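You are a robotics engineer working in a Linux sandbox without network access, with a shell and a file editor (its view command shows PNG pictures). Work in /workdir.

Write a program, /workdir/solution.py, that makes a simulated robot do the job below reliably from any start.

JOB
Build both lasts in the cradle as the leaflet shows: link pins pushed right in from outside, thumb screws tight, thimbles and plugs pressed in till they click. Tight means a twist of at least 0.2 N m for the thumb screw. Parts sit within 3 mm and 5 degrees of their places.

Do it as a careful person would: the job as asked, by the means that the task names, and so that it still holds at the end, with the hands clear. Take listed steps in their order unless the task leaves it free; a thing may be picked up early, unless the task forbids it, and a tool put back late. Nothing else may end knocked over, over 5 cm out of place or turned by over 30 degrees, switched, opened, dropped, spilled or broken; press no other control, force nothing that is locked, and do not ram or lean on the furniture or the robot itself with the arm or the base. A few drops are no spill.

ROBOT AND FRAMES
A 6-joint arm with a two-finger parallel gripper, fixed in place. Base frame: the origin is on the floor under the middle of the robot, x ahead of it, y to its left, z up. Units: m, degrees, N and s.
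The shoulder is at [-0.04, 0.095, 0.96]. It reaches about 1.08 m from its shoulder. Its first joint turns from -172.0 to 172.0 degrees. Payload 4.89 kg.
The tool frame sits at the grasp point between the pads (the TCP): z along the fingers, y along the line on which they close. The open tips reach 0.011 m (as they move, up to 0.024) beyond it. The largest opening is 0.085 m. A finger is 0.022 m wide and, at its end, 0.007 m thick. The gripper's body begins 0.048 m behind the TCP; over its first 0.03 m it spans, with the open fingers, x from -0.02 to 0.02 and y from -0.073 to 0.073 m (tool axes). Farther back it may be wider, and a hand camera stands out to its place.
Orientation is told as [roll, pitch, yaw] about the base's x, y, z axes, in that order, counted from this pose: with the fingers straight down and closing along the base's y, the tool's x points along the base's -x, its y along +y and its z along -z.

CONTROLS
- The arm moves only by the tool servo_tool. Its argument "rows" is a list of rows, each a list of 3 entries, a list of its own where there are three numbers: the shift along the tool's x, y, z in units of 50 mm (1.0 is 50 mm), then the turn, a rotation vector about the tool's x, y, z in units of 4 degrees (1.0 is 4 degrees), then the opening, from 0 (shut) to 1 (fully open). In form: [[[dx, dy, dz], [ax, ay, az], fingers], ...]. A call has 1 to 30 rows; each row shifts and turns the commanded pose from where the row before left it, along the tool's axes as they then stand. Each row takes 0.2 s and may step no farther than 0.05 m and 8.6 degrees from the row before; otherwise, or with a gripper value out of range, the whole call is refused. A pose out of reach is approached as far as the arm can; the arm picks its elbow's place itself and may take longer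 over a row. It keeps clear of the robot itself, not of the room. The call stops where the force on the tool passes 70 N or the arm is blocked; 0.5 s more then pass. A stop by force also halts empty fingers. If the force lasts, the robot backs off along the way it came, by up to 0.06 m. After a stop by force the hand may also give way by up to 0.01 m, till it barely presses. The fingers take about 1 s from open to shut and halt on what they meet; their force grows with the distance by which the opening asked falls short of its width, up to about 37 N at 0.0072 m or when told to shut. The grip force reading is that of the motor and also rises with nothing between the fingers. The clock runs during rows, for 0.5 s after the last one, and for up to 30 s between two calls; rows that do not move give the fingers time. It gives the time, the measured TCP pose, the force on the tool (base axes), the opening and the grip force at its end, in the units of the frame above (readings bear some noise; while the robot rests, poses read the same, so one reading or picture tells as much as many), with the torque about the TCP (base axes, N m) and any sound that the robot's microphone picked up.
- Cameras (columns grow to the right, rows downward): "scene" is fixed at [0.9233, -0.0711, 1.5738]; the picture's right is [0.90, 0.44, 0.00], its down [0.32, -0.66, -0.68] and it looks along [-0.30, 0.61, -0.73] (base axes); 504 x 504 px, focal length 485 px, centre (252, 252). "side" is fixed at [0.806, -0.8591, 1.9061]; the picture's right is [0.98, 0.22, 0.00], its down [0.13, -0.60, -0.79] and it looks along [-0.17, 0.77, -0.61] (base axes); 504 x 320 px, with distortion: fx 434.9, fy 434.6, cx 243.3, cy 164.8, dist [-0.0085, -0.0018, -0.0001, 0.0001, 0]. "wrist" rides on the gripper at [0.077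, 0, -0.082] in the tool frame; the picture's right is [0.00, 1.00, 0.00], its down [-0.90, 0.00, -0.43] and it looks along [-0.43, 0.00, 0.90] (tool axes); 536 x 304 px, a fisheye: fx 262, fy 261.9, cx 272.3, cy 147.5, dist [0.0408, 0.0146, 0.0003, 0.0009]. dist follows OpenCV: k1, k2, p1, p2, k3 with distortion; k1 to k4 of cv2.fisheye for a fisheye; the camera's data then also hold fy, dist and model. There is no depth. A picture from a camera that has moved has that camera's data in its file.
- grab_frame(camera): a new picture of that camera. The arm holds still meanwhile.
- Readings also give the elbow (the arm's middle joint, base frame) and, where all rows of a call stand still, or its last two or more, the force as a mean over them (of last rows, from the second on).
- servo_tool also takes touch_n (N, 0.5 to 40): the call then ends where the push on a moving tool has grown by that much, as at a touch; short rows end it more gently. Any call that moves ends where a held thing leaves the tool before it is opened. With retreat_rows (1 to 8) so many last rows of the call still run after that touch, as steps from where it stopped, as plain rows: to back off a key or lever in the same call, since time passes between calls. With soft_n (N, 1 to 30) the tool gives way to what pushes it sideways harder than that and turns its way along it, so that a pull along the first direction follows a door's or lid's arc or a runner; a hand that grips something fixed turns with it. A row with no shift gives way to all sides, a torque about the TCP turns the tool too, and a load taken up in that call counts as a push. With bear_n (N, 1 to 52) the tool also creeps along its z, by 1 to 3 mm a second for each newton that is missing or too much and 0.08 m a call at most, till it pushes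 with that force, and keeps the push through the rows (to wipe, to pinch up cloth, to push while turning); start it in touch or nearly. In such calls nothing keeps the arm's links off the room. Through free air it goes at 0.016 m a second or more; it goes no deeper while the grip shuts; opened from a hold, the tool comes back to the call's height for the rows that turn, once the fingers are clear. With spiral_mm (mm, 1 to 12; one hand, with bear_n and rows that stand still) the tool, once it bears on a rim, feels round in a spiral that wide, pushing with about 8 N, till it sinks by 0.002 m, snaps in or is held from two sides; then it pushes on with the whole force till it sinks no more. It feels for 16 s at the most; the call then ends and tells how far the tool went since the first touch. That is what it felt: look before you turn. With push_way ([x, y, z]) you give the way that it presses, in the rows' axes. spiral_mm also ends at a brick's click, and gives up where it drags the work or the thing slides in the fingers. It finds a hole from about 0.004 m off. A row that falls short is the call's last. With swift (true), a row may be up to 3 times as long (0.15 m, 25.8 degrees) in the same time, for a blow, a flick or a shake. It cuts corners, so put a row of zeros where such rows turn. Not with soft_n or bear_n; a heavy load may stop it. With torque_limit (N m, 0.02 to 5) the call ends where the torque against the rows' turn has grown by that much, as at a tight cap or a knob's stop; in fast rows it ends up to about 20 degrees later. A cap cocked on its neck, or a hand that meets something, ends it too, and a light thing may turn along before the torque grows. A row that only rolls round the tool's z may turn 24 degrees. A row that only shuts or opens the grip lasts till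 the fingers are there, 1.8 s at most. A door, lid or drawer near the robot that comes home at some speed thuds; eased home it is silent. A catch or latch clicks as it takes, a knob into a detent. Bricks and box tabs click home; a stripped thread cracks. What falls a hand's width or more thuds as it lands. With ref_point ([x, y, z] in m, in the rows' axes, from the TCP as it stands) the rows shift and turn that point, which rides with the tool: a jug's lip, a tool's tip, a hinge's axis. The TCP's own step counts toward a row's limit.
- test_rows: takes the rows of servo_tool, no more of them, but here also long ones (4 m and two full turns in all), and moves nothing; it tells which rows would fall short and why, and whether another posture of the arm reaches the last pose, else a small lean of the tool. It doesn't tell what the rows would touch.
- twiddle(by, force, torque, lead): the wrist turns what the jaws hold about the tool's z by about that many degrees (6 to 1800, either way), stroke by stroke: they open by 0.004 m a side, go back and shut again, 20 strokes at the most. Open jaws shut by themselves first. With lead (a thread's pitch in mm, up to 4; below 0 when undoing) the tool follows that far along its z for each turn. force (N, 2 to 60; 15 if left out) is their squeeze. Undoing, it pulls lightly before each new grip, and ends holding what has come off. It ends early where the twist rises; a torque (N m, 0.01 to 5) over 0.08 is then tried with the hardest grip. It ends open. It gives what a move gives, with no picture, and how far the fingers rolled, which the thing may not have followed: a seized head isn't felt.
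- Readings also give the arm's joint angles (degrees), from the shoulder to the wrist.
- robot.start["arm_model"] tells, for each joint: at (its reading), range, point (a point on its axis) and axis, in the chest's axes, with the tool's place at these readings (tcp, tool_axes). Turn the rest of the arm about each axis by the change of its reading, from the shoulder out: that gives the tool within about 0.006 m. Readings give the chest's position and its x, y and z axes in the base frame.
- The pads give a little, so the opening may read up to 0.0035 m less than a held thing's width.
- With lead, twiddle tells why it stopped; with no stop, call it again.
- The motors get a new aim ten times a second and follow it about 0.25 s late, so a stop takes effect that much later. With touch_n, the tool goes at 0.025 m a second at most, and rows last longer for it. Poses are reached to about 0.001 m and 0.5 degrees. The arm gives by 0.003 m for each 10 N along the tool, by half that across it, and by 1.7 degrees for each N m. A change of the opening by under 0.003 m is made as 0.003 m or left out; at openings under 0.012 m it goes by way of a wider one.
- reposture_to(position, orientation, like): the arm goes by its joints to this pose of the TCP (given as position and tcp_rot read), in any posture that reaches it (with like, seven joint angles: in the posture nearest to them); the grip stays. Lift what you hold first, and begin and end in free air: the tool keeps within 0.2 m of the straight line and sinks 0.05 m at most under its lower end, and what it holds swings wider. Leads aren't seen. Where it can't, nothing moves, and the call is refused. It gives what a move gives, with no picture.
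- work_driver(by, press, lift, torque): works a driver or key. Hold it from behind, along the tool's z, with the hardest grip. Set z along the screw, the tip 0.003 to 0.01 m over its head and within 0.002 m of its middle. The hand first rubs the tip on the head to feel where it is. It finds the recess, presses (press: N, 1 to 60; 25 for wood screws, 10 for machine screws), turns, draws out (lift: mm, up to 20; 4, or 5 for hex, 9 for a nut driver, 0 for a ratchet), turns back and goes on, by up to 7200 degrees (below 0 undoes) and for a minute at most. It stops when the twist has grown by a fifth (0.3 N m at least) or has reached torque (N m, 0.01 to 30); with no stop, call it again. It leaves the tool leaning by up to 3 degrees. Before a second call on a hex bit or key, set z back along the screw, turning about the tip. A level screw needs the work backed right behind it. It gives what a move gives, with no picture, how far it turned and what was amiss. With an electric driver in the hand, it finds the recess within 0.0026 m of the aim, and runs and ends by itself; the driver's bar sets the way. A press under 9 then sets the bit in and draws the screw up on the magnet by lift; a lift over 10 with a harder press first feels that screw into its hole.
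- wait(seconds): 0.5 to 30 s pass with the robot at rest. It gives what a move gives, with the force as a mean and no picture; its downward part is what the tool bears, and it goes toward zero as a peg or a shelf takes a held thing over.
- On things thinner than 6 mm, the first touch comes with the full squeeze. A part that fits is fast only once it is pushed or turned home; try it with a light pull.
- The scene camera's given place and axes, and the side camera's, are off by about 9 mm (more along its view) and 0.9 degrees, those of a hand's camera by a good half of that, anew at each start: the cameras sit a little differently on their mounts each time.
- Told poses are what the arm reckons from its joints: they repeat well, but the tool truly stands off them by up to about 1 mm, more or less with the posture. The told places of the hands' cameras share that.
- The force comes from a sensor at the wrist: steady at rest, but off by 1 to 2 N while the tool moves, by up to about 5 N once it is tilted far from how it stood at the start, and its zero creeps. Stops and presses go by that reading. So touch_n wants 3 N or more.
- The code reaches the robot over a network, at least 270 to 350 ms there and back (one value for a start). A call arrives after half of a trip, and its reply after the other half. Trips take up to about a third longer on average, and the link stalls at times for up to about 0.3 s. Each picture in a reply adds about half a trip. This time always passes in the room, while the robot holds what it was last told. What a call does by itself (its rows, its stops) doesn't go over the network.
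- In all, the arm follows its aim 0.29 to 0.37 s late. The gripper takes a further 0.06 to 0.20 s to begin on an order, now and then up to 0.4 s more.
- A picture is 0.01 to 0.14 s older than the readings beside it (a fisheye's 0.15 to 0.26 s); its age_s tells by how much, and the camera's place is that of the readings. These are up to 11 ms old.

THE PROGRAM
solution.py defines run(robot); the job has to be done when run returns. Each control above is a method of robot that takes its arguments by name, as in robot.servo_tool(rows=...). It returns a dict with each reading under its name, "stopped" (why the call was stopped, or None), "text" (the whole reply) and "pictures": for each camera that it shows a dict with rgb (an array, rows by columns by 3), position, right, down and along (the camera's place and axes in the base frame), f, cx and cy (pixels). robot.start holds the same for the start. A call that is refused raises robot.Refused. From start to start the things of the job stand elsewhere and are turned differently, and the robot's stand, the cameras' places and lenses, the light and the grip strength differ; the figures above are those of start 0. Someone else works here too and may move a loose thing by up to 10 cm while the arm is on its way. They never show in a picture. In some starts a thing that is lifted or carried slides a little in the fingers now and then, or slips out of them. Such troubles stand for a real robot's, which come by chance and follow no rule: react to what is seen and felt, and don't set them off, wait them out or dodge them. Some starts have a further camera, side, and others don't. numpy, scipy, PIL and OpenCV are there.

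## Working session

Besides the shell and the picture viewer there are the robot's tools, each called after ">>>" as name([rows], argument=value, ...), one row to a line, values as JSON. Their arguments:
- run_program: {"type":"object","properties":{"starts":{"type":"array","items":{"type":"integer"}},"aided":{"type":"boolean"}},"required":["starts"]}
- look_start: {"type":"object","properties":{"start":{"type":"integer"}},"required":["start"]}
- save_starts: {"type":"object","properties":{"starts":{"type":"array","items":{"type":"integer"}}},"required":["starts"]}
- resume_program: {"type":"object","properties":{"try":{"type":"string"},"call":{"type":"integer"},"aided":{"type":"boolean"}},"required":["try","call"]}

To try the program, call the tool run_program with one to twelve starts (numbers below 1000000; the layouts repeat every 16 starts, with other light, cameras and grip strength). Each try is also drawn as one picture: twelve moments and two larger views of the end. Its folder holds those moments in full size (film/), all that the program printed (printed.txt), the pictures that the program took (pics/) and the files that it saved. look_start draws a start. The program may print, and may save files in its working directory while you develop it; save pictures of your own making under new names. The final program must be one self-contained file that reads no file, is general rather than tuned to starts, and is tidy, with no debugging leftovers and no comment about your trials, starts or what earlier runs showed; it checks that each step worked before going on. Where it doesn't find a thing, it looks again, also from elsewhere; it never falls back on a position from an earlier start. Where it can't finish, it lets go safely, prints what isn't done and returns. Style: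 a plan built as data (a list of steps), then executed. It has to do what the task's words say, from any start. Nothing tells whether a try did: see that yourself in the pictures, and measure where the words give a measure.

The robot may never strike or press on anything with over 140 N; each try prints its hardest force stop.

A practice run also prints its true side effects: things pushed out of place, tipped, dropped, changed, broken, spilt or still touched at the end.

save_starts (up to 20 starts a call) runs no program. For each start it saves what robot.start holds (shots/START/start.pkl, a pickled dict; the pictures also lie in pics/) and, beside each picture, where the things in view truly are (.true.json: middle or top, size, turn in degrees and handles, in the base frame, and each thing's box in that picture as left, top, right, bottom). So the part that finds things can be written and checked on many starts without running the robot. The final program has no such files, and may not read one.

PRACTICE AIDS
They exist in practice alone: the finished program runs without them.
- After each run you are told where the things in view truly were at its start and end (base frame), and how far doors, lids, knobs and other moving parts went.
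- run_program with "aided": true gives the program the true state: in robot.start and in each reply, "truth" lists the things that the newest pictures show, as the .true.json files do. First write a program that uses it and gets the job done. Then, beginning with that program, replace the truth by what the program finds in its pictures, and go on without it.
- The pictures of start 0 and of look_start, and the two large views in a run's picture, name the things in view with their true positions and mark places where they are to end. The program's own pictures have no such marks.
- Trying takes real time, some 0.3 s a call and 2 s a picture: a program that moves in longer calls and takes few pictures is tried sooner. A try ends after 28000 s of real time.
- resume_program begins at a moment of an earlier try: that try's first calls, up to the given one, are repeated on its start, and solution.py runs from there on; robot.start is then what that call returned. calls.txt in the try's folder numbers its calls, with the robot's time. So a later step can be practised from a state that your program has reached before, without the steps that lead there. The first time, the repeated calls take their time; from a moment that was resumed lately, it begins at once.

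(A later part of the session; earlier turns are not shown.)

```bash
cd /workdir && cat src/d_hand.py src/e_bench.py
```

```text
# ---------------------------------------------------------------- the hand

FULL_OPENING, SHOULDER, WRIST_RADIUS = 0.085, np.array([0.06, 0, 0.96]), 0.068
CAMERA_AT, CAMERA_WAY = np.array([0.077, 0, -0.0812]), unit(np.array([-0.43, 0, 0.90]))


def wrist_axes(T):
    """For a frame of the tool: the wrist's middle, and the ways into it from the two joints before it."""
    wrist = T[:3, 3] - 0.242 * T[:3, 2]
    x, y = wrist[:2] - SHOULDER[:2]
    swing = math.atan2(y, x) - math.asin(min(1, 0.1333 / math.hypot(x, y)))
    sideways = np.array([-math.sin(swing), math.cos(swing), 0])
    return wrist, unit(np.cross(T[:3, 2], sideways)), sideways


def wrist_joints(T):
    wrist, link, sideways = wrist_axes(T)
    return np.array([wrist, wrist - 0.0997 * link, wrist - 0.0997 * link - 0.1333 * sideways])


def span(T):
    """How far the arm has to stretch."""
    return norm(wrist_joints(T)[2] - SHOULDER)


def last_joint(T):
    link = wrist_axes(T)[1]
    return math.degrees(math.atan2(link @ T[:3, 1], -link @ T[:3, 0]))


def in_reach(T):
    return T[2, 2] < -0.45 and 0.25 < span(T) < 0.808 and abs(last_joint(T)) < 171


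def pulled_in(T):
    """T, drawn towards the robot as far as the arm needs."""
    while span(T) > 0.803:
        T = shifted(T, -0.005 * unit(T[:3, 3] * (1, 1, 0)))
    return T


def between(A, B, step, turn=8.0):
    """Frames from A to B along a straight line, turning the way that the last joint allows."""
    roll_a, roll_b = last_joint(A), last_joint(B)
    A, B = A @ frame(yaw=-roll_a), B @ frame(yaw=-roll_b)
    whole = offset(A, B)
    count = max(1, math.ceil(norm(whole[:3]) * MM / step), math.ceil(norm(whole[3:] + Z * (roll_b - roll_a)) / turn))
    return [A @ nudge(whole * s) @ frame(yaw=roll_a + s * (roll_b - roll_a)) for s in np.arange(1, count + 1) / count]


def tip_reach(opening):
    """How far the finger tips stand beyond the tool's frame."""
    return np.interp(opening / MM, (0, 20, 40, 55, 70, 81, 85), (24.2, 24.3, 23, 20.3, 16.8, 13, 11)) * MM


def box(x, y, z):
    """The corners of a box, from its three ranges in mm."""
    return np.array([(a, b, c) for a in x for b in y for c in z]) * MM


def finger_boxes(opening):
    """The ranges in mm that the pads and their links take up in the tool's frame."""
    half, tip = opening / 2 / MM, tip_reach(opening) / MM
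    one = [((-11, 11), (half, half + 8), (tip - 38, tip)),
           ((-14, 14), (half + 2, half + 22), (tip - 50, tip - 30)),
           ((-19, 19), (half - 1, half + 31), (-70, tip - 44))]
    return np.array(one + [(x, (-y[1], -y[0]), z) for x, y, z in one])


BODY = np.array([((-20, 20), (-30, 30), (-70, -48)),     # the palm
                 ((-42, 42), (-45, 45), (-200, -64)),    # the gripper's housing
                 ((40, 106), (-22, 22), (-130, -72))])   # the camera


@functools.cache
def hand_boxes(*openings):
    """The ranges in mm that the hand takes up with its fingers at some openings in mm, and their corners."""
    boxes = np.vstack([BODY] + [finger_boxes(opening * MM) for opening in openings])
    return boxes, np.array([box(*ranges) for ranges in boxes])


def within(points, boxes, margin):
    """Whether a point comes within a margin of one of the boxes, all in mm."""
    low, high = boxes[..., 0] - margin, boxes[..., 1] + margin
    points = points[((points > low.min(0)) & (points < high.max(0))).all(1), None]
    return ((points > low) & (points < high)).all(2).any()


class Hand:
    """Moves the tool between frames and keeps the latest readings."""

    def __init__(self, robot):
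        self.robot, self.clicks, self.slipped = robot, 0, False
        self.note(robot.start)
        self.aim, self.asked = self.pose, min(self.opening, FULL_OPENING)
        self.white, self.mount = np.ones(3), np.eye(4)

    def note(self, reply):
        roll, pitch, yaw = reply["tcp_rot"]
        self.pose = frame(reply["position"], yaw, pitch, roll) @ FINGERS_DOWN
        self.force, self.moment = np.array(reply["force"]), np.array(reply["moment"])
        self.opening, self.stopped = reply["opening"], reply["stopped"]
        self.clicks += bool(re.search(r"heard:.*(snap|click)", reply["text"]))
        self.slipped |= "left the tool" in (self.stopped or "")

    def _near(self, T):
        miss = offset(self.pose, T)
        return norm(miss[:3]) < 2 and norm(miss[3:]) < 1.5

    def _send(self, path, **feel):
        steps = [offset(a, b) for a, b in zip(path, path[1:])]
        rows = [[(v[:3] / 50).tolist(), (v[3:] / 4).tolist(), self.asked / FULL_OPENING] for v in steps]
        self.note(self.robot.servo_tool(rows=rows, **feel))

    def go(self, *goals, opening=None, step=0.045, rest=2, **feel):
        """Moves through the goals; feel holds the options of servo_tool. Tells whether it went all the way."""
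        if opening is not None:
            self.asked = opening
        path = [self.aim]
        for goal in goals:
            path += between(path[-1], goal, step)
        end = path[-1]
        path += [end] * rest
        for first in range(0, len(path) - 1, 30):
            self._send(path[first:first + 31], **feel)
            if self.stopped:
                break
        if not (self.stopped or feel or self._near(end)):
            self._send([end] * 5)
        self.aim = self.pose
        if self.stopped or norm(offset(self.pose, end)[:3]) > 4:
            return False
        # The motors' aim persists between calls, and the tool rests within half a millimetre of it.
        self.aim = self.pose @ nudge(np.clip(offset(self.pose, end), -0.35, 0.35))
        self.aim[:3, 3] = np.clip(end[:3, 3], self.pose[:3, 3] - 0.55 * MM, self.pose[:3, 3] + 0.55 * MM)
        return True

    def shift(self, by, **options):
        return self.go(shifted(self.aim, by), **options)

    def grip(self, opening):
        self.go(opening=opening, rest=1)
        self.slipped = False

    def twiddle(self, by, torque):
        """Turns a screw, and tells how far the fingers rolled."""
        reply = self.robot.twiddle(by=by, force=15, torque=torque, lead=math.copysign(THREAD_PITCH, by))
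        self.note(reply)
        self.aim, self.asked = self.pose, min(self.opening, FULL_OPENING)
        return abs(reply["fingers rolled"])

    def look(self):
        """A picture of the hand camera, with the fingers left out."""
        picture = self.robot.grab_frame(camera="wrist")["pictures"]["wrist"]
        view = View({**picture, "position": apply(self.pose, CAMERA_AT)}, self.white, self.mount, self.pose)
        return view.without(apply(self.pose, box(*ranges)) for ranges in finger_boxes(self.opening) + (-1.5, 1.5))


# ---------------------------------------------------------------- getting about

CLEAR_HEIGHT = 0.13      # over the bench, for the empty hand
CARRY_HEIGHT = 0.014     # over whatever lies below, for a load: it can't fall far
GROUND_GAP = 0.0008      # the least between the hand and the bench
CLEAR_OF_LEAFLET = 0.07  # in the cradle's x: the empty hand travels on the robot's side of this


def vantage(target, distance, yaw, pitch=10):
    """A frame of the tool in reach from which the camera looks at target."""
    for lean in np.arange(pitch, -31, -5):
        T = frame(yaw=yaw, pitch=lean) @ FINGERS_DOWN
        T[:3, 3] = target - T[:3, :3] @ (CAMERA_AT + distance * CAMERA_WAY)
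        if in_reach(T):
            break
    return pulled_in(T)


def surroundings(x, y, leaflet_x):
    """The height over the bench that the leaflet and the neighbouring work may take up."""
    return np.maximum(np.clip((x - leaflet_x) / 0.55, 0, 0.4) * (abs(y) < 0.33), 0.16 * (abs(y) > 0.53))


class Obstacles:
    """Some things as they stand, for telling where the hand and its load have room."""

    def __init__(self, top, things, misses):
        self.top, self.chart, self.misses = top, Chart(top, 0.38, 0.6), misses
        points = np.vstack([apply(thing.T, thing.shape.skin) for thing in things])
        self.points = points[points[:, 2] > top[2, 3] + 3 * MM]
        self.heights = np.zeros(self.chart.x.shape)
        np.maximum.at(self.heights, self.chart.cells(self.points), self.points[:, 2] - top[2, 3])
        beyond = surroundings(self.chart.x, self.chart.y, 0.15)
        self.relief = np.maximum(cv2.dilate(self.heights, np.ones((5, 5))), beyond)

    def headroom(self, points):
        """How far the lowest of each set of points is over what lies below it or close beside it."""
        return (points[..., 2] - self.top[2, 3] - self.relief[self.chart.cells(points)]).min(-1)

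    def admit(self, T, *openings):
        """Whether the arm reaches T and touches nothing there, with the fingers at these openings in mm."""
        if not in_reach(T) or any(norm(offset(miss, T)) < 12 for miss in self.misses):
            return False
        boxes, corners = hand_boxes(*openings)
        corners, joints = apply(inv(self.top) @ T, corners), wrist_joints(T)
        x, y, z = np.vstack([corners[1], corners[2], apply(inv(self.top), joints) + WRIST_RADIUS * unit(X - Z)]).T
        if corners[..., 2].min() < GROUND_GAP or (z < surroundings(x, y, 0.18) + 0.006).any():
            return False
        low = joints[joints[:, 2] < BENCH_Z + 0.22]
        if any(np.linalg.norm(self.points - joint, axis=1).min() < WRIST_RADIUS for joint in low):
            return False
        return not within(apply(inv(T), self.points) / MM + 1.2 * Z, boxes, 2.0)


class Bench:
    """Knows where the things are, and takes the hand about among them."""

    def __init__(self, hand):
        self.hand, self.things, self.cradle = hand, [], None
        self.held, self.in_hand = None, None
        self.misses = []  # frames of the tool at which it has just failed to grip something

    @property
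    def top(self):
        return self.cradle @ mm(z=-CRADLE_Z)

    @property
    def load(self):
        """The frame of the held thing."""
        return self.hand.pose @ self.in_hand

    def loose(self, kind):
        return [thing for thing in self.things if thing.kind == kind and not thing.built]

    def others(self, *but):
        return [thing for thing in self.things if thing not in but]

    def obstacles(self, *but):
        return Obstacles(self.top, self.others(*but), self.misses)

    def move(self, *goals, **options):
        if not self.hand.go(*goals, **options):
            raise Trouble(f"the arm did not get to where it was sent ({self.hand.stopped})")

    def raised(self, T):
        """T, lifted till the empty hand passes over the things on the bench."""
        level = max([BENCH_Z + CLEAR_HEIGHT] + [thing.corners[:, 2].max() + 0.02 for thing in self.things])
        lowest = min(apply(T, box((-11, 11), (-50, 50), (24,)))[:, 2].min(), wrist_joints(T)[:, 2].min() - WRIST_RADIUS)
        return pulled_in(shifted(T, Z * max(0, level - lowest)))

    def travel(self, goal, opening=None):
        """Takes the empty hand up, across clear of the leaflet, and down to goal."""
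        start, end = self.raised(self.hand.aim), self.raised(goal)
        way = [start, end, end, goal]
        if self.cradle is not None and norm(offset(start, end)) > 50:
            ahead = self.cradle[:3, 0]
            way[1:1] = [shifted(T, -ahead * max(0, (T - self.cradle)[:3, 3] @ ahead - CLEAR_OF_LEAFLET))
                        for T in (start, end)]
        self.move(start, *way, opening=opening)

    def look_from(self, T):
        self.travel(T, FULL_OPENING)
        return self.hand.look()

    def carry(self, T):
        """Takes the held thing to T by the lowest of some arcs, keeping close over the things below."""
        start, goal, room = self.hand.aim, T @ inv(self.in_hand), self.obstacles(self.held)
        grids = [np.mgrid[tuple(slice(low, high, 1j * math.ceil(1.5 + (high - low) / 22)) for low, high in ranges)]
                 for ranges in np.vstack([finger_boxes(self.hand.opening), BODY])]
        hull = np.vstack([grid.reshape(3, -1).T * MM for grid in grids]
                         + [apply(self.in_hand, self.held.shape.skin[::2])])
        path = [start] + between(start, goal, 0.016, 6)
        ball = WRIST_RADIUS * np.array([-Z, X - Z, -X - Z, Y - Z, -Y - Z])
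        points = np.array([np.vstack([apply(U, hull), *(wrist_joints(U)[:, None] + ball)]) for U in path])
        lowest = np.array([apply(U @ self.in_hand, self.held.shape.corners)[:, 2].min() for U in path]) - self.top[2, 3]
        length, bulge = norm(goal[:2, 3] - start[:2, 3]), np.sin(np.linspace(0, np.pi, len(path)))
        arcs = []
        for a, b in itertools.product(np.linspace(-0.45, 0.45, 7), repeat=2):
            shifts = np.outer(bulge, length * np.array([a, b, 0]))
            lifts = np.pad(CARRY_HEIGHT - room.headroom(points + shifts[:, None]), 1, "edge")
            shifts[:, 2] = np.max([lifts[:-2], lifts[1:-1], lifts[2:]], 0)
            arc = [shifted(U, by) for U, by in zip(path, shifts)]
            brink = max(0, -0.14 - apply(inv(self.top), [U[:3, 3] for U in arc])[:, 0].min())
            cost = np.mean(lowest + shifts[:, 2]) + 0.05 * math.hypot(a, b) + brink + any(span(U) > 0.806 for U in arc)
            arcs.append((cost, arc))
        arc = [pulled_in(U) for U in min(arcs, key=lambda pair: pair[0])[1]]
        self.move(arc[0], *arc, arc[-1], goal, step=0.022)


# ---------------------------------------------------------------- finding things

class Finder(Bench):
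    """Finds the things on the bench."""

    def __init__(self, hand):
        super().__init__(hand)
        self.usual_edges, self.lost_at, self.lost_in = None, None, []

    def find_cradle(self):
        """Finds the cradle and, by it, how the hand camera sits on its mount."""
        hand, fixed = self.hand, self.hand.robot.start["pictures"]
        places = [T for name in ("scene", "side") if name in fixed for _, T in cradle_candidates(View(fixed[name]))]
        places += [frame(yaw=swing) @ frame((0.7, 0, BENCH_Z)) for swing in (45, 15, 75, -15, -45, -75)]
        for place in places:
            first = self.look_from(vantage(place[:3, 3], 0.40, heading(place), 15))
            found = [T for score, T in cradle_candidates(first) if score > 1.3]
            if not found:
                continue
            hand.white = hand.white * bench_white(first, found[0])
            views = [self.look_from(vantage(found[0][:3, 3], distance, heading(found[0]) + turn, pitch))
                     for turn, pitch, distance in ((0, -20, 0.3), (-45, 0, 0.26), (-90, 10, 0.26),
                                                   (45, 0, 0.26), (90, 10, 0.26), (115, 0, 0.26))]
            result = calibrate(views, found[0])
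            if result.support > 0.75:
                hand.mount, self.cradle = nudge(result.values[:6]), result.T
                self.things = [Thing("cradle", self.cradle)] + [Thing("peg", self.cradle @ mm(x, y)) for x, y in PEGS]
                return
        raise Trouble("the cradle was not found")

    def missing(self):
        return PARTS - Counter(thing.kind for thing in self.things)

    def find_parts(self, views):
        """Finds the wooden parts that stand upright on the bench."""
        self.things = [thing for thing in self.things if thing.built or thing.kind not in WOODEN]
        fits = [(result, kind) for kind in WOODEN if self.missing()[kind]
                for result in search(kind, views, Chart(self.top, 0.38, 0.6), 12)
                if result.support > 0.6 and result.merit > 0.9]
        for result, kind in sorted(fits, key=lambda pair: -pair[0].support):
            clear = all(overlap(SHAPES[kind], result.T, thing.shape, thing.T) < (0.05 if thing.kind in FLAT else 0.25)
                        for thing in self.things if thing.kind in WOODEN + FLAT)
            if clear and self.missing()[kind]:
                self.things.append(Thing(kind, result.T))

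    def place_tray(self, tray, T):
        tray.T = T
        for thing in self.things:
            if thing.tray is tray:
                thing.T = T @ thing.in_tray

    def find_trays(self, views):
        """Finds both trays, each turned so that its plug and its screw are where they show."""
        def yellowness(T):
            spots = np.array([apply(T @ U, (0, 0, 0)) for kind, U in IN_TRAY if kind in ("plug", "thumb screw")])
            return np.mean([has_colour(view.sample(uv), YELLOW)[k] for view in views for uv in [view.project(spots)]
                            for k in np.flatnonzero(view.shows(uv))] or [0])

        found = []
        for result in search("tray", views, Chart(self.top, 0.38, 0.6), 6):
            if result.support > 0.5 and all(norm(result.T[:3, 3] - turns[0][:3, 3]) > 0.1 for turns in found):
                found.append([result.T @ frame(yaw=turn) for turn in (0, 90, 180, 270)])
        for tray in self.loose("tray") if found else ():
            T = min(itertools.chain(*found), key=lambda T: norm(offset(tray.T, T)))
            if norm(offset(tray.T, T)) < 130:
                self.place_tray(tray, T)
        stocked = [T for turns in found for T in [max(turns, key=yellowness)] if yellowness(T) > 0.6]
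        if not self.loose("tray") and len(stocked) >= 2:
            for tray in (Thing("tray", T) for T in stocked[:2]):
                self.things += [tray] + [Thing(kind, tray.T @ U, tray, U) for kind, U in IN_TRAY + TRAY_FITTINGS]

    def vacancies(self, kind):
        """The empty places in the trays for a kind of thing."""
        return [tray.T @ U for tray in self.loose("tray") for own, U in IN_TRAY
                if own == kind and not any(thing.tray is tray and thing.in_tray is U for thing in self.things)]

    def views_of(self, point):
        """Close views of a point from all sides that the arm gets to."""
        room, wide = self.obstacles(), FULL_OPENING / MM
        stands = [self.raised(vantage(point, 0.22, heading(self.cradle) + yaw, pitch))
                  for yaw, pitch in ((-125, -5), (-65, -12), (0, -15), (0, 25), (65, -12), (125, -5))]
        return [self.look_from(T) for T in stands if room.admit(T, wide)]

    def examine(self, kind, point, things, hints=()):
        """The best fit for a thing that lies in any way near a point, or None; hints are frames that it may have."""
        def apart(T, U):
            return norm(apply(T, shape.middle) - apply(U, shape.middle))

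        def possible(T):
            if any(apart(T, thing.T) < 5 * MM for thing in near if thing.kind == kind):
                return False
            return any(apart(T, hint) < 5 * MM for hint in hints) or not any(
                thing.shape.buries(apply(inv(thing.T) @ T, shape.skin[::3]), 3 * MM)
                for thing in near if thing.kind in WOODEN + FLAT)

        shape, near = SHAPES[kind], [thing for thing in things if norm(thing.middle - point) < thing.shape.radius + 0.1]
        hints = [*hints, *(T for T in self.vacancies(kind) if norm(apply(T, shape.middle) - point) < 0.04)]
        views, turns = [view.behind(near) for view in self.views_of(point)], attitudes(kind)
        if len(views) < 2:
            return None
        found, likely = [], []
        for _ in range(2):
            facing = [view for view in views if view.faces(point)]
            found += guesses(kind, point, facing if len(facing) > 2 else views, things, turns)
            found.sort(key=lambda pair: -pair[0])
            point, turns = apply(found[0][1], shape.middle), [shifted(T, -T[:3, 3]) for _, T in found[:80]]
        for score, T in found:  # the best few, and then some that are more and more unlike them
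            if score > (0.15 if shape.colour is STEEL else 0.35) and len(likely) < 8:
                likely += [T] * all(norm(offset(T, U)) > 5 * len(likely) for U in likely)
        levels = self.top[2, 3] + MM * np.array([0, CRADLE_Z, TRAY_Z, CRADLE_Z + SHELF_Z])
        return next((result for result in fit_lying(kind, likely + hints, views, levels)
                     if result.support > 0.5 and result.count > 50 and possible(result.T)), None)

    def odd_places(self, kind, views):
        """The places where something shows that may be a thing of this kind, the likeliest first."""
        shape, room = SHAPES[kind], self.obstacles()
        chart, points = room.chart, room.chart.points(room.heights + 0.35 * shape.radius)
        odd = oddness(points, views, shape.colour, self.things)
        if shape.colour is STEEL:
            odd = np.maximum(odd - cv2.dilate(self.usual_edges, np.ones((3, 3))), 0)
        on_bench = (abs(chart.x) < 0.26) & (abs(chart.y) < 0.53)
        odd = cv2.GaussianBlur(odd * on_bench, (0, 0), 0.4 * shape.radius / chart.CELL)
        if self.lost_at is not None:
            odd /= 1 + (np.linalg.norm((points - self.lost_at)[..., :2], axis=-1) / 0.15) ** 2
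        for _ in range(4):
            point = points[np.unravel_index(odd.argmax(), odd.shape)]
            yield point
            odd[np.linalg.norm((points - point)[..., :2], axis=-1) < max(shape.radius, 0.025)] = 0

    def find_stray(self, kind, views):
        """Finds a thing that has fallen: into the seat that it was over, or anywhere else."""
        def places():
            yield from [middle(T) for T in hints[:1]]
            yield from self.odd_places(kind, views)
            if best:
                yield middle(best.T)

        def middle(T):
            return apply(T, SHAPES[kind].middle)

        best, hints = None, [T for lost, T in self.lost_in if lost == kind]
        for point in places():
            result = self.examine(kind, point, self.things, [T for T in hints if norm(middle(T) - point) < 0.06])
            if result:
                misses = sum(norm(T[:3, 3] - middle(result.T)) < 0.04 for T in self.misses)
                result.merit *= 0.5 ** misses
                best = max(result, best or result, key=lambda found: found.merit)
                if not misses and (result.support > 0.85 or result.support > 0.6 and result.count > 150):
                    break
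        if best:
            self.things.append(Thing(kind, best.T))

    def survey(self):
        """Finds what is loose on the bench, looking from other sides while something is missing."""
        for turn in (25, 55, 80):
            aims = (0, 0.3, turn), (0, 0.3, -turn), (-0.06, 0, 0), (0, -0.3, turn), (0, -0.3, -turn)
            views = [self.look_from(vantage(apply(self.cradle, (x, y, 0)), 0.38, heading(self.cradle) + yaw))
                     for x, y, yaw in aims]
            self.find_trays(views)
            self.find_parts(views)
            if not self.loose("tray"):
                continue
            if self.usual_edges is None:
                room = self.obstacles()
                self.usual_edges = oddness(room.chart.points(room.heights + 0.01), views, STEEL, self.things)
            for kind in self.missing().elements():
                self.find_stray(kind, views)
            if not self.missing():
                self.lost_at, self.lost_in = None, []
                return
        raise Trouble("not found: " + ", ".join(self.missing()))
```

```bash
cd /workdir && for d in runs/030_* runs/029_* runs/028_*; do [ -f $d/log.txt ] && awk -v d=$(basename $d) '/fit take/ {t2=$0} /HELD/ {h=$0} /fit watch_load/ {print d; print "   " t2; print "   " h; print "   " $0}' $d/log.txt; done | sed 's/  */ /g; s/ at \[.*//' | paste - - - - | sed 's/fit take //; s/fit watch_load [a-z ]* v/W v/; s/HELD [a-z ]*\[[0-9]*\] truth-belief in tool/T/' | cut -c1-200
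```

```text
030_start16	 left forepart v=[-0. 0.1 -0. 0.3 -0. 0. ] s=0.89 n=154	 T [-0.5 0.3 0.6] tilt 0	 W v=[-0.1 0.1 0. -0. 0. 0.1] s=0.96 n=168
030_start16	 right forepart v=[-0. -0. 0.3 0.3 -0.1 -0.1] s=0.97 n=174	 T [-0.8 -0.4 0.4] tilt 0	 W v=[-0. -0. -0. 0.1 0.1 -0.1] s=0.97 n=174
030_start16	 heel part v=[-1.2 -0.1 0.1 -0.1 -2.3 -0.4] s=0.92 n=142	 T [ 0.5 0.2 -0.2] tilt 0	 W v=[0. 0.4 0.6 0.2 0.6 0.2] s=0.93 n=141
030_start16	 heel part v=[-1.1 0. -0.4 -0.1 -2.2 0.1] s=0.92 n=143	 T [0.3 0.4 0.5] tilt 0	 W v=[-0.5 0.2 0. -0.1 -0.2 0.2] s=0.94 n=144
030_start16	 cone block v=[-0.5 -0.4 1. -0. -0.9 -0.5] s=0.85 n=105	 T [ 0.3 -0.3 0.9] tilt 0	 W v=[-3.1 -2.5 5.7 -0.6 -5.8 -2.9] s=0.58 n=86
030_start16	 cone block v=[-0.4 -0.3 0.8 -0.2 -0.7 -0.4] s=0.91 n=115	 T [-0.4 0.1 0.7] tilt 0	 W v=[ 0.3 0.7 -1.6 0.9 2. 1.1] s=0.78 n=89
030_start24	 left forepart v=[ 0. 0.1 0. 0.5 -0.1 -0. ] s=0.80 n=141	 T [-0.4 0.2 1.4] tilt 0	 W v=[-0.1 -0. 0.1 -0.1 -0.1 -0. ] s=0.92 n=163
030_start24	 right forepart v=[ 0. -0.1 -0.1 0.3 0. -0.2] s=0.85 n=154	 T [-0.7 0.8 1.7] tilt 0	 W v=[ 0. 0.1 0.2 -0.1 -0.1 0.1] s=0.93 n=169
030_start24	 heel part v=[-1.3 -0.1 0.2 -0.2 -2.3 -0.6] s=0.92 n=142	 T [1.2 0.2 1.2] tilt 0	 W v=[-0.3 0.1 -0.4 -0. -0.2 0.4] s=0.90 n=141
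030_start24	 heel part v=[-1.2 -0. -0.5 -0.3 -2.4 -0.3] s=0.91 n=139	 T [0.8 0.7 1.5] tilt 0	 W v=[-0.7 -0. -0.2 -0.1 -0.8 0.3] s=0.92 n=144
030_start24	 cone block v=[ 0.1 -0.1 -0.5 -0.2 -0.6 0.1] s=0.88 n=141	 T [0.1 0.8 1.5] tilt 0	 W v=[-0. -0.1 -0.1 0.1 -0.3 0. ] s=0.82 n=118
030_start24	 cone block v=[-0.2 -0. 0.2 -0.2 -0.1 -0.1] s=0.96 n=163	 T [-0.1 1. 1.3] tilt 0	 W v=[-0.5 0.5 1.3 -0.4 0.7 -0. ] s=0.94 n=176
030_start25	 left forepart v=[-0. -0. 0.2 0.2 -0. -0.1] s=0.91 n=224	 T [-1.4 0.1 -0.7] tilt 0	 W v=[ 0. 0.1 0.1 -0. 0. 0.1] s=0.95 n=234
030_start25	 right forepart v=[-0. 0.1 0.1 0.4 0.3 -0. ] s=0.74 n=147	 T [-0.2 -0.5 -0. ] tilt 0	 W v=[-0.7 -1.2 -2. -2.2 2. -0.6] s=0.58 n=127
030_start25	 heel part v=[ 0.2 0.1 -0.5 0. 0.3 0.4] s=0.89 n=164	 T [ 0.8 -0.2 -0.3] tilt 0	 W v=[-0.4 -0.1 0.4 -0. -0.1 0.1] s=0.89 n=166
030_start25	 heel part v=[ 0.5 0.2 -1. -0.1 0.8 0.6] s=0.91 n=157	 T [ 0.1 0.3 -0.2] tilt 0	 W v=[-1. 0.1 1.3 -0.1 -0.9 -0.6] s=0.89 n=167
030_start25	 cone block v=[ 0.3 -0.5 -2. -0.2 -1.7 0.4] s=0.89 n=126	 T [-0.5 -0.6 -0.5] tilt 0	 W v=[-0.1 0.1 0.1 -0.2 -0. 0.2] s=0.78 n=115
030_start25	 cone block v=[-0.4 0.4 1.5 -0.4 0.8 -0.1] s=0.99 n=160	 T [-0.4 -0.8 -0.1] tilt 0	 W v=[-0.3 0.1 0.6 -0.4 0.4 0. ] s=0.89 n=155
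030_start26	 left forepart v=[-0. 0. 0.1 0.2 -0.3 0. ] s=0.91 n=194	 T [-0.5 0. 0.8] tilt 0	 W v=[-0. 0. 0.1 -0.2 0. 0.1] s=0.96 n=202
030_start26	 right forepart v=[-0. -0.1 0.1 0.2 -0.3 -0.2] s=0.95 n=206	 T [-0.6 0.1 0.5] tilt 0	 W v=[ 0. 0.1 0. 0.1 -0. 0. ] s=0.95 n=206
030_start26	 heel part v=[-1.3 0. 0.1 -0. -2.4 0.1] s=0.89 n=161	 T [0.4 0.9 1.2] tilt 0	 W v=[-0.6 0. 0.3 0. -0.7 -0. ] s=0.87 n=170
030_start26	 heel part v=[-1. 0. -0. 0. -2. 0.1] s=0.92 n=153	 T [ 0.7 -0.3 0.7] tilt 0	 W v=[-1.4 -0. 0.1 -0. -1.9 0.1] s=0.89 n=173
030_start26	 cone block v=[-0. -0. -0. -0.2 -0.2 -0.1] s=0.98 n=163	 T [-0.2 -0.5 1.5] tilt 0	 W v=[-0.2 -0. 0.6 -0. 0.4 0.2] s=0.92 n=162
030_start26	 cone block v=[-0.2 0.2 0.3 -0.4 -0. 0.1] s=0.99 n=177	 T [-0.1 -0.1 1.1] tilt 0	 W v=[-0.4 -0.2 0.5 0.1 0.4 -0.2] s=0.93 n=170
030_start27	 left forepart v=[-0. -0. -0.2 0.3 -0.2 -0.1] s=0.94 n=191	 T [-0.7 -0.2 0.1] tilt 0	 W v=[-0. -0.1 -0. -0.2 0.2 -0. ] s=0.96 n=196
030_start27	 right forepart v=[-0. -0.1 -0.1 0.3 -0.1 -0.1] s=0.96 n=195	 T [-0.8 0.3 0.3] tilt 0	 W v=[ 0. 0.1 0.1 0.1 -0. 0. ] s=0.97 n=199
030_start27	 heel part v=[-0.1 0.6 0.2 -0.1 -0.2 1.8] s=0.91 n=124	 T [ 0.3 -0.7 0.1] tilt 0	 W v=[-0.9 0. -0.2 -0.1 -1.5 0.2] s=0.90 n=139
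030_start27	 heel part v=[-0.2 -0.3 0. 0.1 -0.3 -1. ] s=0.92 n=145	 T [ 1.1 -0.3 0.8] tilt 0	 W v=[-1.1 -0.3 -0.1 -0. -1.2 -0.2] s=0.91 n=147
030_start27	 cone block v=[-0.3 0. 0.4 -0.2 0. 0. ] s=0.99 n=172	 T [-0.6 0. 1.1] tilt 0	 W v=[-0.2 0.1 -0.2 -0.1 0.4 0. ] s=0.91 n=145
030_start27	 cone block v=[-0. 0.1 0.1 -0.2 0.2 0.1] s=0.98 n=184	 T [-0.3 -0.5 0.9] tilt 0	 W v=[-0.3 -0.1 0.4 0.3 0.1 -0.2] s=0.94 n=178
030_start28	 left forepart v=[-0. -0. 0.4 0.2 -0.3 -0.1] s=0.85 n=241	 T [-0.5 0.5 0.2] tilt 0	 W v=[-0.1 0.1 -0.5 0.1 0.4 0.1] s=0.91 n=260
030_start28	 right forepart v=[-0. -0.1 -0. 0.2 -0.1 -0.1] s=0.93 n=229	 T [-0.9 0.2 0.1] tilt 0	 W v=[-0. 0.1 0. -0. 0.1 0. ] s=0.95 n=232
030_start28	 heel part v=[-0.2 -0.1 0.4 -0.1 -0.5 -0.5] s=0.88 n=145	 T [0.8 0.4 0.7] tilt 0	 W v=[-0.4 0.1 0.1 -0.1 0.1 0.3] s=0.90 n=148
030_start28	 heel part v=[ 0. -0. -0. -0.2 -0.1 -0.2] s=0.92 n=157	 T [0.9 0.3 0.1] tilt 0	 W v=[-0.7 0.1 0.7 -0. -0.3 -0. ] s=0.89 n=148
030_start28	 cone block v=[-0.3 -0.1 0.6 -0.2 0.1 -0.3] s=0.88 n=147	 T [-0.3 0.2 0.1] tilt 0	 W v=[-0.2 -0. -0.1 -0.1 0. 0.1] s=0.80 n=135
030_start28	 cone block v=[-0.4 0.3 1.3 -0.5 0.8 -0.1] s=0.99 n=170	 T [-0. 0.1 0.4] tilt 0	 W v=[-0.3 0.2 0.7 -0.6 0.4 -0.1] s=0.91 n=169
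030_start29	 left forepart v=[-0. 0.1 0.3 0.1 -0.1 0. ] s=0.94 n=166	 T [-0.5 0.3 0.1] tilt 0	 W v=[-0. -0. 0.1 -0.1 -0. 0. ] s=0.92 n=162
030_start29	 right forepart v=[-0. -0. 0.4 -0.3 -0.1 0.1] s=0.94 n=170	 T [-0.5 0.5 0.4] tilt 0	 W v=[-0.1 -0.1 -0.1 0.1 0.1 -0.1] s=0.95 n=172
030_start29	 heel part v=[-0.7 -0. 0.1 -0.3 -1.4 -0.1] s=0.95 n=144	 T [0.5 0.8 0.2] tilt 0	 W v=[-0.5 -0. 0.1 -0.1 -0.4 0.1] s=0.93 n=141
030_start29	 heel part v=[-0.5 -0.1 0.4 0. -0.8 -0.6] s=0.95 n=143	 T [-0.2 -0.1 0.3] tilt 0	 W v=[-0. -0.1 0.1 -0.3 -0.3 0.4] s=0.93 n=143
030_start29	 cone block v=[-0.5 0.2 1.1 -0.3 0.2 -0.1] s=0.87 n=157	 T [0.5 0.2 0.4] tilt 0	 W v=[ 0.3 -0.4 -1.4 0. -1.1 0.2] s=0.81 n=137
030_start29	 cone block v=[-0.3 0.1 0.8 -0.2 0.2 -0.1] s=0.90 n=168	 T [-0.1 0.3 0.8] tilt 0	 W v=[-0.2 0.3 0.9 -0.5 0.7 0.1] s=0.92 n=189
030_start30	 left forepart v=[-0. 0.1 0.1 0. 0.2 0.1] s=0.80 n=175	 T [-0.4 -0.5 0.3] tilt 0	 W v=[-0.1 0.1 0. -0.2 0.1 0.2] s=0.92 n=198
030_start30	 right forepart v=[-0. -0.2 0.1 0.1 0. -0.2] s=0.94 n=204	 T [-0.8 -0.3 0.5] tilt 0	 W v=[-0. 0. 0. -0.1 0.1 0.1] s=0.94 n=203
030_start30	 heel part v=[-1.2 -0.1 -0.1 -0.1 -2.3 -0.2] s=0.90 n=166	 T [0.6 0.2 0.4] tilt 0	 W v=[-0.9 0. 1. -0. -1.1 0. ] s=0.86 n=172
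030_start30	 heel part v=[-1.7 -0. -0.4 -0.2 -3.3 -0. ] s=0.87 n=184	 T [ 0.6 -0.2 0.9] tilt 0	 W v=[-0.3 -0.1 1.1 0.1 0.3 -0.1] s=0.88 n=175
030_start30	 cone block v=[-0.3 0.1 0.6 -0.5 0.3 -0. ] s=0.98 n=166	 T [-0.1 -0.5 0.1] tilt 0	 W v=[-0.4 -0.2 0.3 0.2 0.1 -0.1] s=0.92 n=162
030_start30	 cone block v=[-0.3 0. 0.8 -0.3 0.4 -0.3] s=0.98 n=175	 T [-0.1 0. 0.5] tilt 0	 W v=[-0.7 -0. 0.5 -0.1 0.2 -0.1] s=0.94 n=167
030_start31	 left forepart v=[-0. 0. 0.2 0. -0.1 0. ] s=0.91 n=166	 T [ 0.1 -0.1 0.2] tilt 0	 W v=[-0.2 0. -0.1 0.1 0.2 -0. ] s=0.89 n=161
030_start31	 right forepart v=[ 0. -0.1 -0.2 0. 0.1 -0.1] s=0.90 n=184	 T [-0.3 -0.1 0.8] tilt 0	 W v=[-0. 0.2 0.1 0.2 0. -0. ] s=0.90 n=185
030_start31	 heel part v=[ 0.2 -0.1 -0.1 0.2 0.4 -0.5] s=0.85 n=120	 T [0. 0.8 2.1] tilt 2	 W v=[-1.3 1.1 -1. -2.4 -2.1 0.3] s=0.92 n=135
030_start31	 heel part v=[ 0.4 -0.1 -0.5 0.2 0.6 -0.2] s=0.88 n=124	 T [0.2 0.2 0.2] tilt 0	 W v=[-2.4 0.1 0.3 -0.9 -3.8 -0.6] s=0.90 n=128
030_start31	 cone block v=[-0.5 -0.7 1. -0. -0.8 -0.8] s=0.88 n=129	 T [ 0.5 -0.7 0.3] tilt 0	 W v=[-0. 1. -1. 0.1 1.4 1.1] s=0.75 n=100
030_start31	 cone block v=[-0.3 0.1 0.9 0. 0.6 -0.2] s=0.99 n=142	 T [-0. 0.3 0.4] tilt 0	 W v=[-0.2 0.2 0.7 -0.1 0.5 -0.1] s=0.86 n=134
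030_start32	 left forepart v=[-0. 0.1 0.2 -0. -0.1 0.1] s=0.85 n=208	 T [-0.5 -0.5 -0.1] tilt 0	 W v=[-0.1 -0.1 0. 0.1 0.1 -0.1] s=0.95 n=231
030_start32	 right forepart v=[-0. -0.1 0.3 -0. -0.2 -0.1] s=0.92 n=244	 T [-0.6 -0.2 0.5] tilt 0	 W v=[-0. 0.1 -0. 0. 0.1 0.1] s=0.91 n=239
030_start32	 heel part v=[-0.1 -0.1 0.2 -0.2 0.1 -0.3] s=0.94 n=164	 T [ 1.6 -0.4 -0.2] tilt 0	 W v=[-0.6 -0.1 0.4 0.1 -0.2 -0.1] s=0.85 n=147
030_start32	 heel part v=[-0.2 -0.2 0.3 -0.1 -0.5 -0.7] s=0.90 n=160	 T [0. 0.1 0.9] tilt 0	 W v=[-0.6 0.1 0.6 -0.1 -0.3 0. ] s=0.88 n=155
030_start32	 cone block v=[-0.6 -0.3 0.8 -0.1 0.3 -0.2] s=1.00 n=219	 T [ 0.5 -0.6 0.4] tilt 0	 W v=[-0.5 -0. -0. -0.2 0.2 0.1] s=0.94 n=206
030_start32	 cone block v=[-0.5 0. 0.7 -0.3 -0.1 -0.1] s=1.00 n=126	 T [ 0.3 -0.2 0.6] tilt 0	 W v=[-0.4 0. -0.2 0.4 0.5 -0.1] s=0.80 n=103
030_start34	 left forepart v=[-0.1 0.1 0.1 0.1 -0.3 0. ] s=0.91 n=156	 T [ 0.4 -0.5 1.3] tilt 2	 W v=[-0.7 -0.1 -1. 1.2 -1.7 2.4] s=0.93 n=161
030_start34	 right forepart v=[-0. -0.2 0. 0.2 -0.2 -0.2] s=0.95 n=159	 T [ 0.8 -0.3 19.6] tilt 2 SLID	 W v=[ 0.5 0.4 -18.9 -2.7 13.3 -1.1] s=0.35 n=71
030_start34	 heel part v=[-0.9 0.1 0.2 0.1 -1.7 0.5] s=0.90 n=132	 T [0.6 0.1 1.6] tilt 0	 W v=[-0.3 -0.1 0.1 0. 0. -0.1] s=0.90 n=130
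030_start34	 heel part v=[-1.4 0.1 -0. 0.1 -2.7 0.5] s=0.91 n=134	 T [0.3 0.2 0.2] tilt 0	 W v=[-0.2 0.1 0.4 0.1 0.1 0.2] s=0.90 n=131
030_start34	 cone block v=[-0.5 0.3 1.1 0.6 -1.1 0.5] s=0.88 n=90	 T [ 0. -0.9 0.6] tilt 0	 W v=[-0.1 -0.2 -0.3 -0.2 0.5 -0.2] s=0.78 n=80
030_start34	 cone block v=[-0.1 0. 0.1 -0.2 -0. 0.1] s=0.98 n=161	 T [-0.2 -0.3 0.1] tilt 0	 W v=[-0.4 -0.1 0.3 0.2 0.4 -0.1] s=0.89 n=146
030_start38	 left forepart v=[ 0. 0.2 -0.4 0.2 0.2 0.2] s=0.69 n=179	 T [-1. 0.5 0.8] tilt 0	 W v=[-0. 0.1 0.1 -0.1 -0.1 0.1] s=0.93 n=240
030_start38	 right forepart v=[ 0.1 -0.7 -0.7 -0. 0.7 -0.7] s=0.79 n=193	 T [-0.2 0.1 0.4] tilt 0	 W v=[-0.1 0.2 -0.1 0.2 0. 0. ] s=0.75 n=183
030_start38	 heel part v=[-0. -0. -0.2 0. -0.2 -0.1] s=0.87 n=132	 T [0.2 0.2 1.1] tilt 0	 W v=[ 0.6 -2.3 -1.6 -0.4 1.1 -5.4] s=0.77 n=127
030_start38	 heel part v=[ 1.2 -2.2 -2.3 -0.2 1.2 -5.5] s=0.72 n=127	 T [ 0.5 -0.4 1.3] tilt 0	 W v=[-4. 1.8 6.5 -1.2 -4.4 3. ] s=0.75 n=121
030_start38	 heel part v=[ 1.1 -2.1 -2.3 -0. 1.1 -4.9] s=0.72 n=113	 T [ 0.6 -0.5 0.6] tilt 0	 W v=[-3.1 2.6 4.5 -0.7 -3. 5.8] s=0.86 n=134
030_start38	 cone block v=[-0.4 0.1 1. 0.1 0.4 -0.2] s=0.97 n=130	 T [ 0.4 -0.3 0.4] tilt 0	 W v=[-0.2 0.1 0.1 0. 0.1 -0. ] s=0.89 n=119
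030_start38	 cone block v=[-0.4 0.2 0.9 -0.2 0.5 -0.1] s=0.96 n=130	 T [-0.6 -0.9 1. ] tilt 0	 W v=[-0. 0.1 0.2 0.1 0.1 -0.1] s=0.90 n=123
029_start16	 left forepart v=[-0. 0.1 0.3 0.3 -0.2 0.1] s=0.89 n=154	 T [-0.8 0.2 0.8] tilt 0	 W v=[-0.1 -0.2 -0. -0.1 0.2 -0.1] s=0.94 n=163
029_start16	 right forepart v=[ 0. -0.1 0. 0.1 -0. -0.1] s=0.98 n=181	 T [-0.8 0.6 -0.2] tilt 0	 W v=[-0.1 0. -0. 0.1 0. -0. ] s=0.94 n=175
029_start16	 heel part v=[-1.4 -0.1 -0.3 -0.3 -2.6 -0.3] s=0.93 n=141	 T [0.2 0.7 0.6] tilt 0	 W v=[0.1 0. 0.5 0. 0.4 0.1] s=0.92 n=141
029_start16	 heel part v=[-0.9 -0.1 0.1 -0.1 -1.6 -0.4] s=0.91 n=138	 T [0.2 1. 0.8] tilt 0	 W v=[-0.4 0.1 0.1 -0.1 -0.3 0.2] s=0.93 n=143
029_start17	 left forepart v=[-0. 0. 0.3 0.2 -0.2 -0. ] s=0.94 n=170	 T [-0.1 -0.4 0.9] tilt 0	 W v=[-0.1 0.1 0. -0.2 0.1 0.2] s=0.93 n=169
029_start17	 right forepart v=[-0. -0.1 0.1 -0.1 -0.2 -0. ] s=0.92 n=165	 T [ 0.5 -0.1 0.7] tilt 0	 W v=[-0.1 -0.1 -0. -0. 0.1 -0.1] s=0.93 n=169
029_start17	 heel part v=[-1.1 -0. -0.4 0.2 -2. -0. ] s=0.93 n=138	 T [ 1.4 -0.3 1. ] tilt 0	 W v=[-0.2 -0.1 0. -0.1 0.1 -0.1] s=0.93 n=139
029_start17	 heel part v=[-0.9 -0. -0.4 0.1 -1.7 -0.1] s=0.91 n=138	 T [ 1.6 -0.2 1.3] tilt 0	 W v=[-0.3 -0.1 0.4 -0.1 0.1 -0.2] s=0.92 n=143
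029_start17	 cone block v=[-0.2 -0. 0.5 -0.2 -0. 0. ] s=0.95 n=159	 T [ 0.7 -0.5 0.6] tilt 0	 W v=[-0.2 -0.2 0.3 -0.1 0.1 -0. ] s=0.87 n=146
029_start17	 cone block v=[ 0.1 0.1 -0.3 -0.3 -0.3 0. ] s=0.96 n=161	 T [ 0.2 -0.1 0.8] tilt 0	 W v=[-0.2 -0. 0.1 0.1 0.3 -0. ] s=0.87 n=144
029_start18	 left forepart v=[-0. 0. 0.1 0.2 -0.2 -0. ] s=0.97 n=216	 T [-0.7 -0.7 0.3] tilt 0	 W v=[-0. -0.1 -0.1 -0.1 0.2 -0. ] s=0.99 n=224
029_start18	 right forepart v=[ 0. -0.1 -0.1 0.1 0.1 -0.1] s=0.94 n=223	 T [-0.6 -0.5 0.6] tilt 0	 W v=[-0.2 0.1 0. 0. 0. 0.1] s=0.93 n=220
029_start18	 heel part v=[ 0.1 -0. -0.3 -0. -0. -0.1] s=0.91 n=146	 T [0.2 0.8 0.7] tilt 0	 W v=[-0.4 0.1 0.7 -0.1 -0.4 0. ] s=0.86 n=137
029_start18	 heel part v=[-1.3 -0.4 1.7 -0.4 -2.1 -1.9] s=0.89 n=149	 T [ 0.9 -0. 0.1] tilt 0	 W v=[-0.3 -0.2 0.9 -0.1 0.2 -0.4] s=0.89 n=151
029_start18	 cone block v=[-0.4 -0.4 0.6 -0.4 -0.4 -0.5] s=0.97 n=115	 T [-0.3 -0.4 0.9] tilt 0	 W v=[-0.1 0.3 -0.6 0.1 0.9 0.4] s=0.85 n=96
029_start18	 cone block v=[-0.5 0.3 1.1 -0.4 0.7 -0.1] s=1.00 n=151	 T [ 0. -0.2 0.2] tilt 0	 W v=[-0.3 0.2 0.6 -0.2 0.2 -0. ] s=0.92 n=148
029_start19	 left forepart v=[-0. 0. 0.1 -0.2 -0.2 0.1] s=0.93 n=164	 T [-1.1 0.1 0.2] tilt 0	 W v=[-0.1 -0.1 -0.1 0.2 0.1 -0.1] s=0.97 n=170
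029_start19	 right forepart v=[ 0. -0. 0.1 0.2 -0.1 -0.1] s=0.73 n=130	 T [-0.8 -0.3 -0.4] tilt 0	 W v=[ 0. -0. 0.1 -0. -0.1 0. ] s=0.96 n=168
029_start19	 heel part v=[-0.9 0.8 -0.4 -0.1 -1.7 2.2] s=0.91 n=129	 T [ 0.4 -0.6 0.3] tilt 0	 W v=[-0.2 -0.1 -0.1 -0.2 -0.2 0.1] s=0.88 n=126
029_start19	 heel part v=[-1.1 0.7 -0.5 -0.2 -2.1 1.9] s=0.92 n=131	 T [ 0.6 -0.1 0.7] tilt 0	 W v=[-0.1 0.1 -0.1 0.1 0.1 0.1] s=0.91 n=134
029_start19	 cone block v=[-0.2 -0.1 0.5 -0.1 0.2 -0.1] s=1.00 n=198	 T [-0.5 -0.5 0.2] tilt 0	 W v=[-0.2 -0. -0.1 -0. 0.1 -0.1] s=0.92 n=181
029_start19	 cone block v=[-0.5 0.3 1.3 0.5 -1.8 0.4] s=0.88 n=106	 T [-0.7 -1.3 1.1] tilt 0	 W v=[ 0.1 0.6 -0.6 0.2 0.8 0.5] s=0.78 n=94
029_start20	 left forepart v=[-0. -0. -0.1 0.4 0.5 -0.1] s=0.67 n=138	 T [-0.9 -0.9 -0. ] tilt 0	 W v=[ 0.1 -0.1 0.4 -0.2 -0.4 -0. ] s=0.96 n=196
029_start20	 right forepart v=[ 0. -0.2 0.3 0.2 0.2 -0.3] s=0.93 n=216	 T [-0. -0.5 1.1] tilt 0	 W v=[-0.1 0.1 -0.1 0.1 0.1 -0. ] s=0.93 n=214
029_start20	 heel part v=[-1.5 -0. -0.3 -0.4 -2.8 -0.8] s=0.85 n=148	 T [ 0.1 -0.1 0.8] tilt 0	 W v=[-1. 0.1 0.7 -0.1 -0.8 0. ] s=0.85 n=146
029_start20	 heel part v=[-1.1 0.1 -1.2 -0. -2.2 0.2] s=0.86 n=133	 T [ 0.9 -1. 0.8] tilt 0	 W v=[-1.5 -0. 1.1 -0.5 -1.1 -0.5] s=0.85 n=145
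029_start20	 cone block v=[-0.5 0.4 1.5 -0.6 1. -0.1] s=0.95 n=156	 T [-0. -1. 0.7] tilt 0	 W v=[-0.4 -0.1 -0.1 0.1 -0. -0. ] s=0.90 n=147
029_start20	 cone block v=[ 0.4 -0.5 -1.6 -0.3 -1.2 0.2] s=0.90 n=129	 T [-0. -1.1 0.2] tilt 0	 W v=[-0.9 1. 3.8 -1. 2.6 -0.3] s=0.92 n=173
029_start21	 left forepart v=[-0. -0. -0. 0. 0.4 -0.1] s=0.57 n=101	 T [-0.4 1.2 0.1] tilt 0	 W v=[-0.1 0.2 0.2 0.2 -0.2 0.1] s=0.96 n=171
029_start21	 right forepart v=[ 0. 0. 0.2 0.1 0.2 -0.1] s=0.70 n=127	 T [-1. 0.6 0.1] tilt 0	 W v=[ 0. -0.1 0.1 0.2 -0.1 -0.1] s=0.95 n=172
029_start21	 heel part v=[-0.9 0.2 -0. -0.2 -1.7 0.6] s=0.93 n=149	 T [-0. 1.3 -0.6] tilt 0	 W v=[-0.6 0.1 0.1 -0.1 -0.7 0.1] s=0.94 n=154
029_start21	 heel part v=[-1.3 0.1 -0. -0.2 -2.5 0.4] s=0.92 n=152	 T [ 0.3 0.5 -0.2] tilt 0	 W v=[-0.3 -0.1 0.1 -0. 0.1 0. ] s=0.93 n=151
029_start21	 cone block v=[-0.3 0.3 0.9 -0.6 0.4 0.1] s=0.99 n=210	 T [-0.2 1.1 -0.9] tilt 0	 W v=[-0.2 -0.2 -0.3 0.2 -0.1 -0. ] s=0.89 n=186
029_start21	 cone block v=[-0.2 0.2 0.7 -0.4 0.4 0. ] s=0.97 n=203	 T [-0.4 0.8 -0.7] tilt 0	 W v=[-0.1 0.2 0.7 0.2 0.4 -0.1] s=0.88 n=189
029_start22	 left forepart v=[ 0. 0.1 0. -0. 0.3 0.1] s=0.94 n=179	 T [-0.8 -0.7 0.2] tilt 0	 W v=[-0.1 -0. 0.2 0. -0.1 0. ] s=0.95 n=182
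029_start22	 right forepart v=[-0. -0.3 0.3 0. 0.2 -0.3] s=0.95 n=201	 T [-1.5 -0.7 0.2] tilt 0	 W v=[-0.2 0. -0.1 -0.1 0.1 0.1] s=0.96 n=200
029_start22	 heel part v=[-1.1 -0. 0.3 0.1 -2.2 -0.2] s=0.93 n=175	 T [ 0.7 -0.4 -0.7] tilt 0	 W v=[-1.9 -0. -0.3 0. -2.9 0.5] s=0.85 n=160
029_start22	 heel part v=[-0.9 -0.1 0.3 -0.1 -1.8 -0.2] s=0.94 n=174	 T [-0.3 0.1 0.1] tilt 0	 W v=[-1.1 0.1 0.7 -0. -1. 0. ] s=0.89 n=168
029_start22	 cone block v=[-0.1 0.2 0.3 -0.5 0.3 -0.1] s=0.98 n=167	 T [-0.6 -0.8 -0.1] tilt 0	 W v=[-0.4 -0.2 0.3 -0.3 0.1 0. ] s=0.93 n=164
029_start22	 cone block v=[-0.3 0.2 0.7 -0.5 0.4 -0.1] s=0.98 n=169	 T [-0.1 -0.8 -0. ] tilt 0	 W v=[-0.6 0.1 0.8 -0.1 0.3 -0. ] s=0.93 n=161
029_start23	 left forepart v=[-0.1 0. 0.4 -0.1 -0.3 0. ] s=0.96 n=225	 T [-0.9 0.5 -0.2] tilt 0	 W v=[-0.1 -0.2 -0.1 0. 0.2 -0.1] s=0.97 n=229
029_start23	 right forepart v=[-0. -0.2 0.2 0.3 -0.2 -0.2] s=0.93 n=225	 T [-0.3 0.4 0.6] tilt 0	 W v=[-0.1 0.1 -0.1 -0.1 0.1 0.1] s=0.93 n=225
029_start23	 heel part v=[-1.5 -0. -0.3 -0. -2.8 -0.3] s=0.85 n=138	 T [0.8 1. 0.7] tilt 0	 W v=[-0.1 -0.2 -0.1 -0.2 -0.4 0.2] s=0.78 n=131
029_start23	 heel part v=[-1.6 0.1 -0.8 -0.2 -2.9 0.4] s=0.84 n=132	 T [0.3 1. 0.3] tilt 0	 W v=[-0.5 -0.1 0. -0.1 -0.4 -0.1] s=0.82 n=133
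029_start23	 cone block v=[-0.3 -0.1 0.8 -0.4 0.3 -0.4] s=0.86 n=146	 T [-0. 0.9 1. ] tilt 0	 W v=[ 0.2 -0.3 -1.5 -0. -0.8 0.3] s=0.77 n=124
029_start23	 cone block v=[-0.4 0.3 1.1 -0.7 0.6 0. ] s=0.95 n=155	 T [-0.3 1.2 0.9] tilt 0	 W v=[-0.2 0.2 0.5 -0.2 0.2 -0. ] s=0.93 n=167
028_start1	 left forepart v=[ 0. 0.1 -0. -0. 0. 0.1] s=0.94 n=212 e=0.41	 T [-0.8 -1.2 0.7] tilt 0	 W v=[-0.2 -0. 0.1 -0.1 0. -0. ] s=0.96 n=214 e=0.36
028_start1	 right forepart v=[ 0. -0.1 0. 0.2 0.2 -0.2] s=0.93 n=203 e=0.45	 T [-0.7 -1.5 0.3] tilt 0	 W v=[-0.1 -0.2 0.1 -0.1 0. -0.1] s=0.96 n=201 e=0.39
028_start1	 heel part v=[-1.5 0.1 -0.3 0. -2.8 0.3] s=0.85 n=162 e=0.42	 T [ 0.4 -1.1 0.7] tilt 0	 W v=[-0.5 -0.1 0.9 -0.1 -0.5 -0. ] s=0.83 n=156 e=0.48
028_start1	 heel part v=[-0.2 0.1 -0.1 0. -0.2 0.2] s=0.91 n=161 e=0.41	 T [ 1. -0.2 0.6] tilt 0	 W v=[-1.8 0.2 0.5 0.1 -2.4 0.4] s=0.90 n=156 e=0.43
028_start5	 left forepart v=[ 0. -0. 0.2 -0. -0.1 0. ] s=0.93 n=169 e=0.26	 T [-0.2 -0.3 1. ] tilt 0	 W v=[-0.1 -0.1 -0.2 -0. 0.3 -0.1] s=0.96 n=173 e=0.23
028_start5	 right forepart v=[ 0. 0.1 0.1 0.3 0.1 -0. ] s=0.94 n=169 e=0.27	 T [-0.2 -0.5 1.1] tilt 0	 W v=[-0. 0.1 0.2 0.2 -0.1 0. ] s=0.98 n=175 e=0.22
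028_start5	 heel part v=[-0.7 -0.5 -0.1 -0. -1.2 -1.5] s=0.90 n=98 e=0.46	 T [0.6 0.3 0.8] tilt 0	 W v=[-0.2 -1. 0.2 0. 0.2 -2.7] s=0.90 n=124 e=0.46
028_start5	 heel part v=[ 0.1 0. 0.2 -0.1 0.1 0. ] s=0.87 n=95 e=0.43	 T [ 0.6 -0.4 1.3] tilt 0	 W v=[-0.4 -0.3 -0.1 -0.1 -0.4 -0.4] s=0.91 n=101 e=0.45
028_start9	 left forepart v=[-0. 0.1 0.3 -0.2 0. 0.2] s=0.96 n=194 e=0.41	 T [-0. 0.5 -0.3] tilt 0	 W v=[-0.1 0.2 0. -0.1 0.1 0.2] s=0.96 n=194 e=0.45
028_start9	 right forepart v=[ 0.1 0.3 1.1 1.1 -1. -0. ] s=0.70 n=179 e=0.56	 T [0.9 0. 0.4] tilt 0	 W v=[-0.4 -0.6 -0.9 -1.4 1.1 -0. ] s=0.73 n=189 e=0.54
028_start9	 heel part v=[-1.5 0.2 0.4 0. -2.6 0.9] s=0.87 n=158 e=0.47	 T [1.2 0.2 0. ] tilt 0	 W v=[-0.8 -0.1 1.3 -0. 0.1 0.3] s=0.89 n=145 e=0.45
028_start9	 heel part v=[-1.6 0.1 -0.4 0.2 -2.9 0.5] s=0.89 n=170 e=0.46	 T [1. 0.4 0.4] tilt 0	 W v=[-0.7 -0.2 1.6 -0.2 -0.6 0.1] s=0.88 n=158 e=0.42
```

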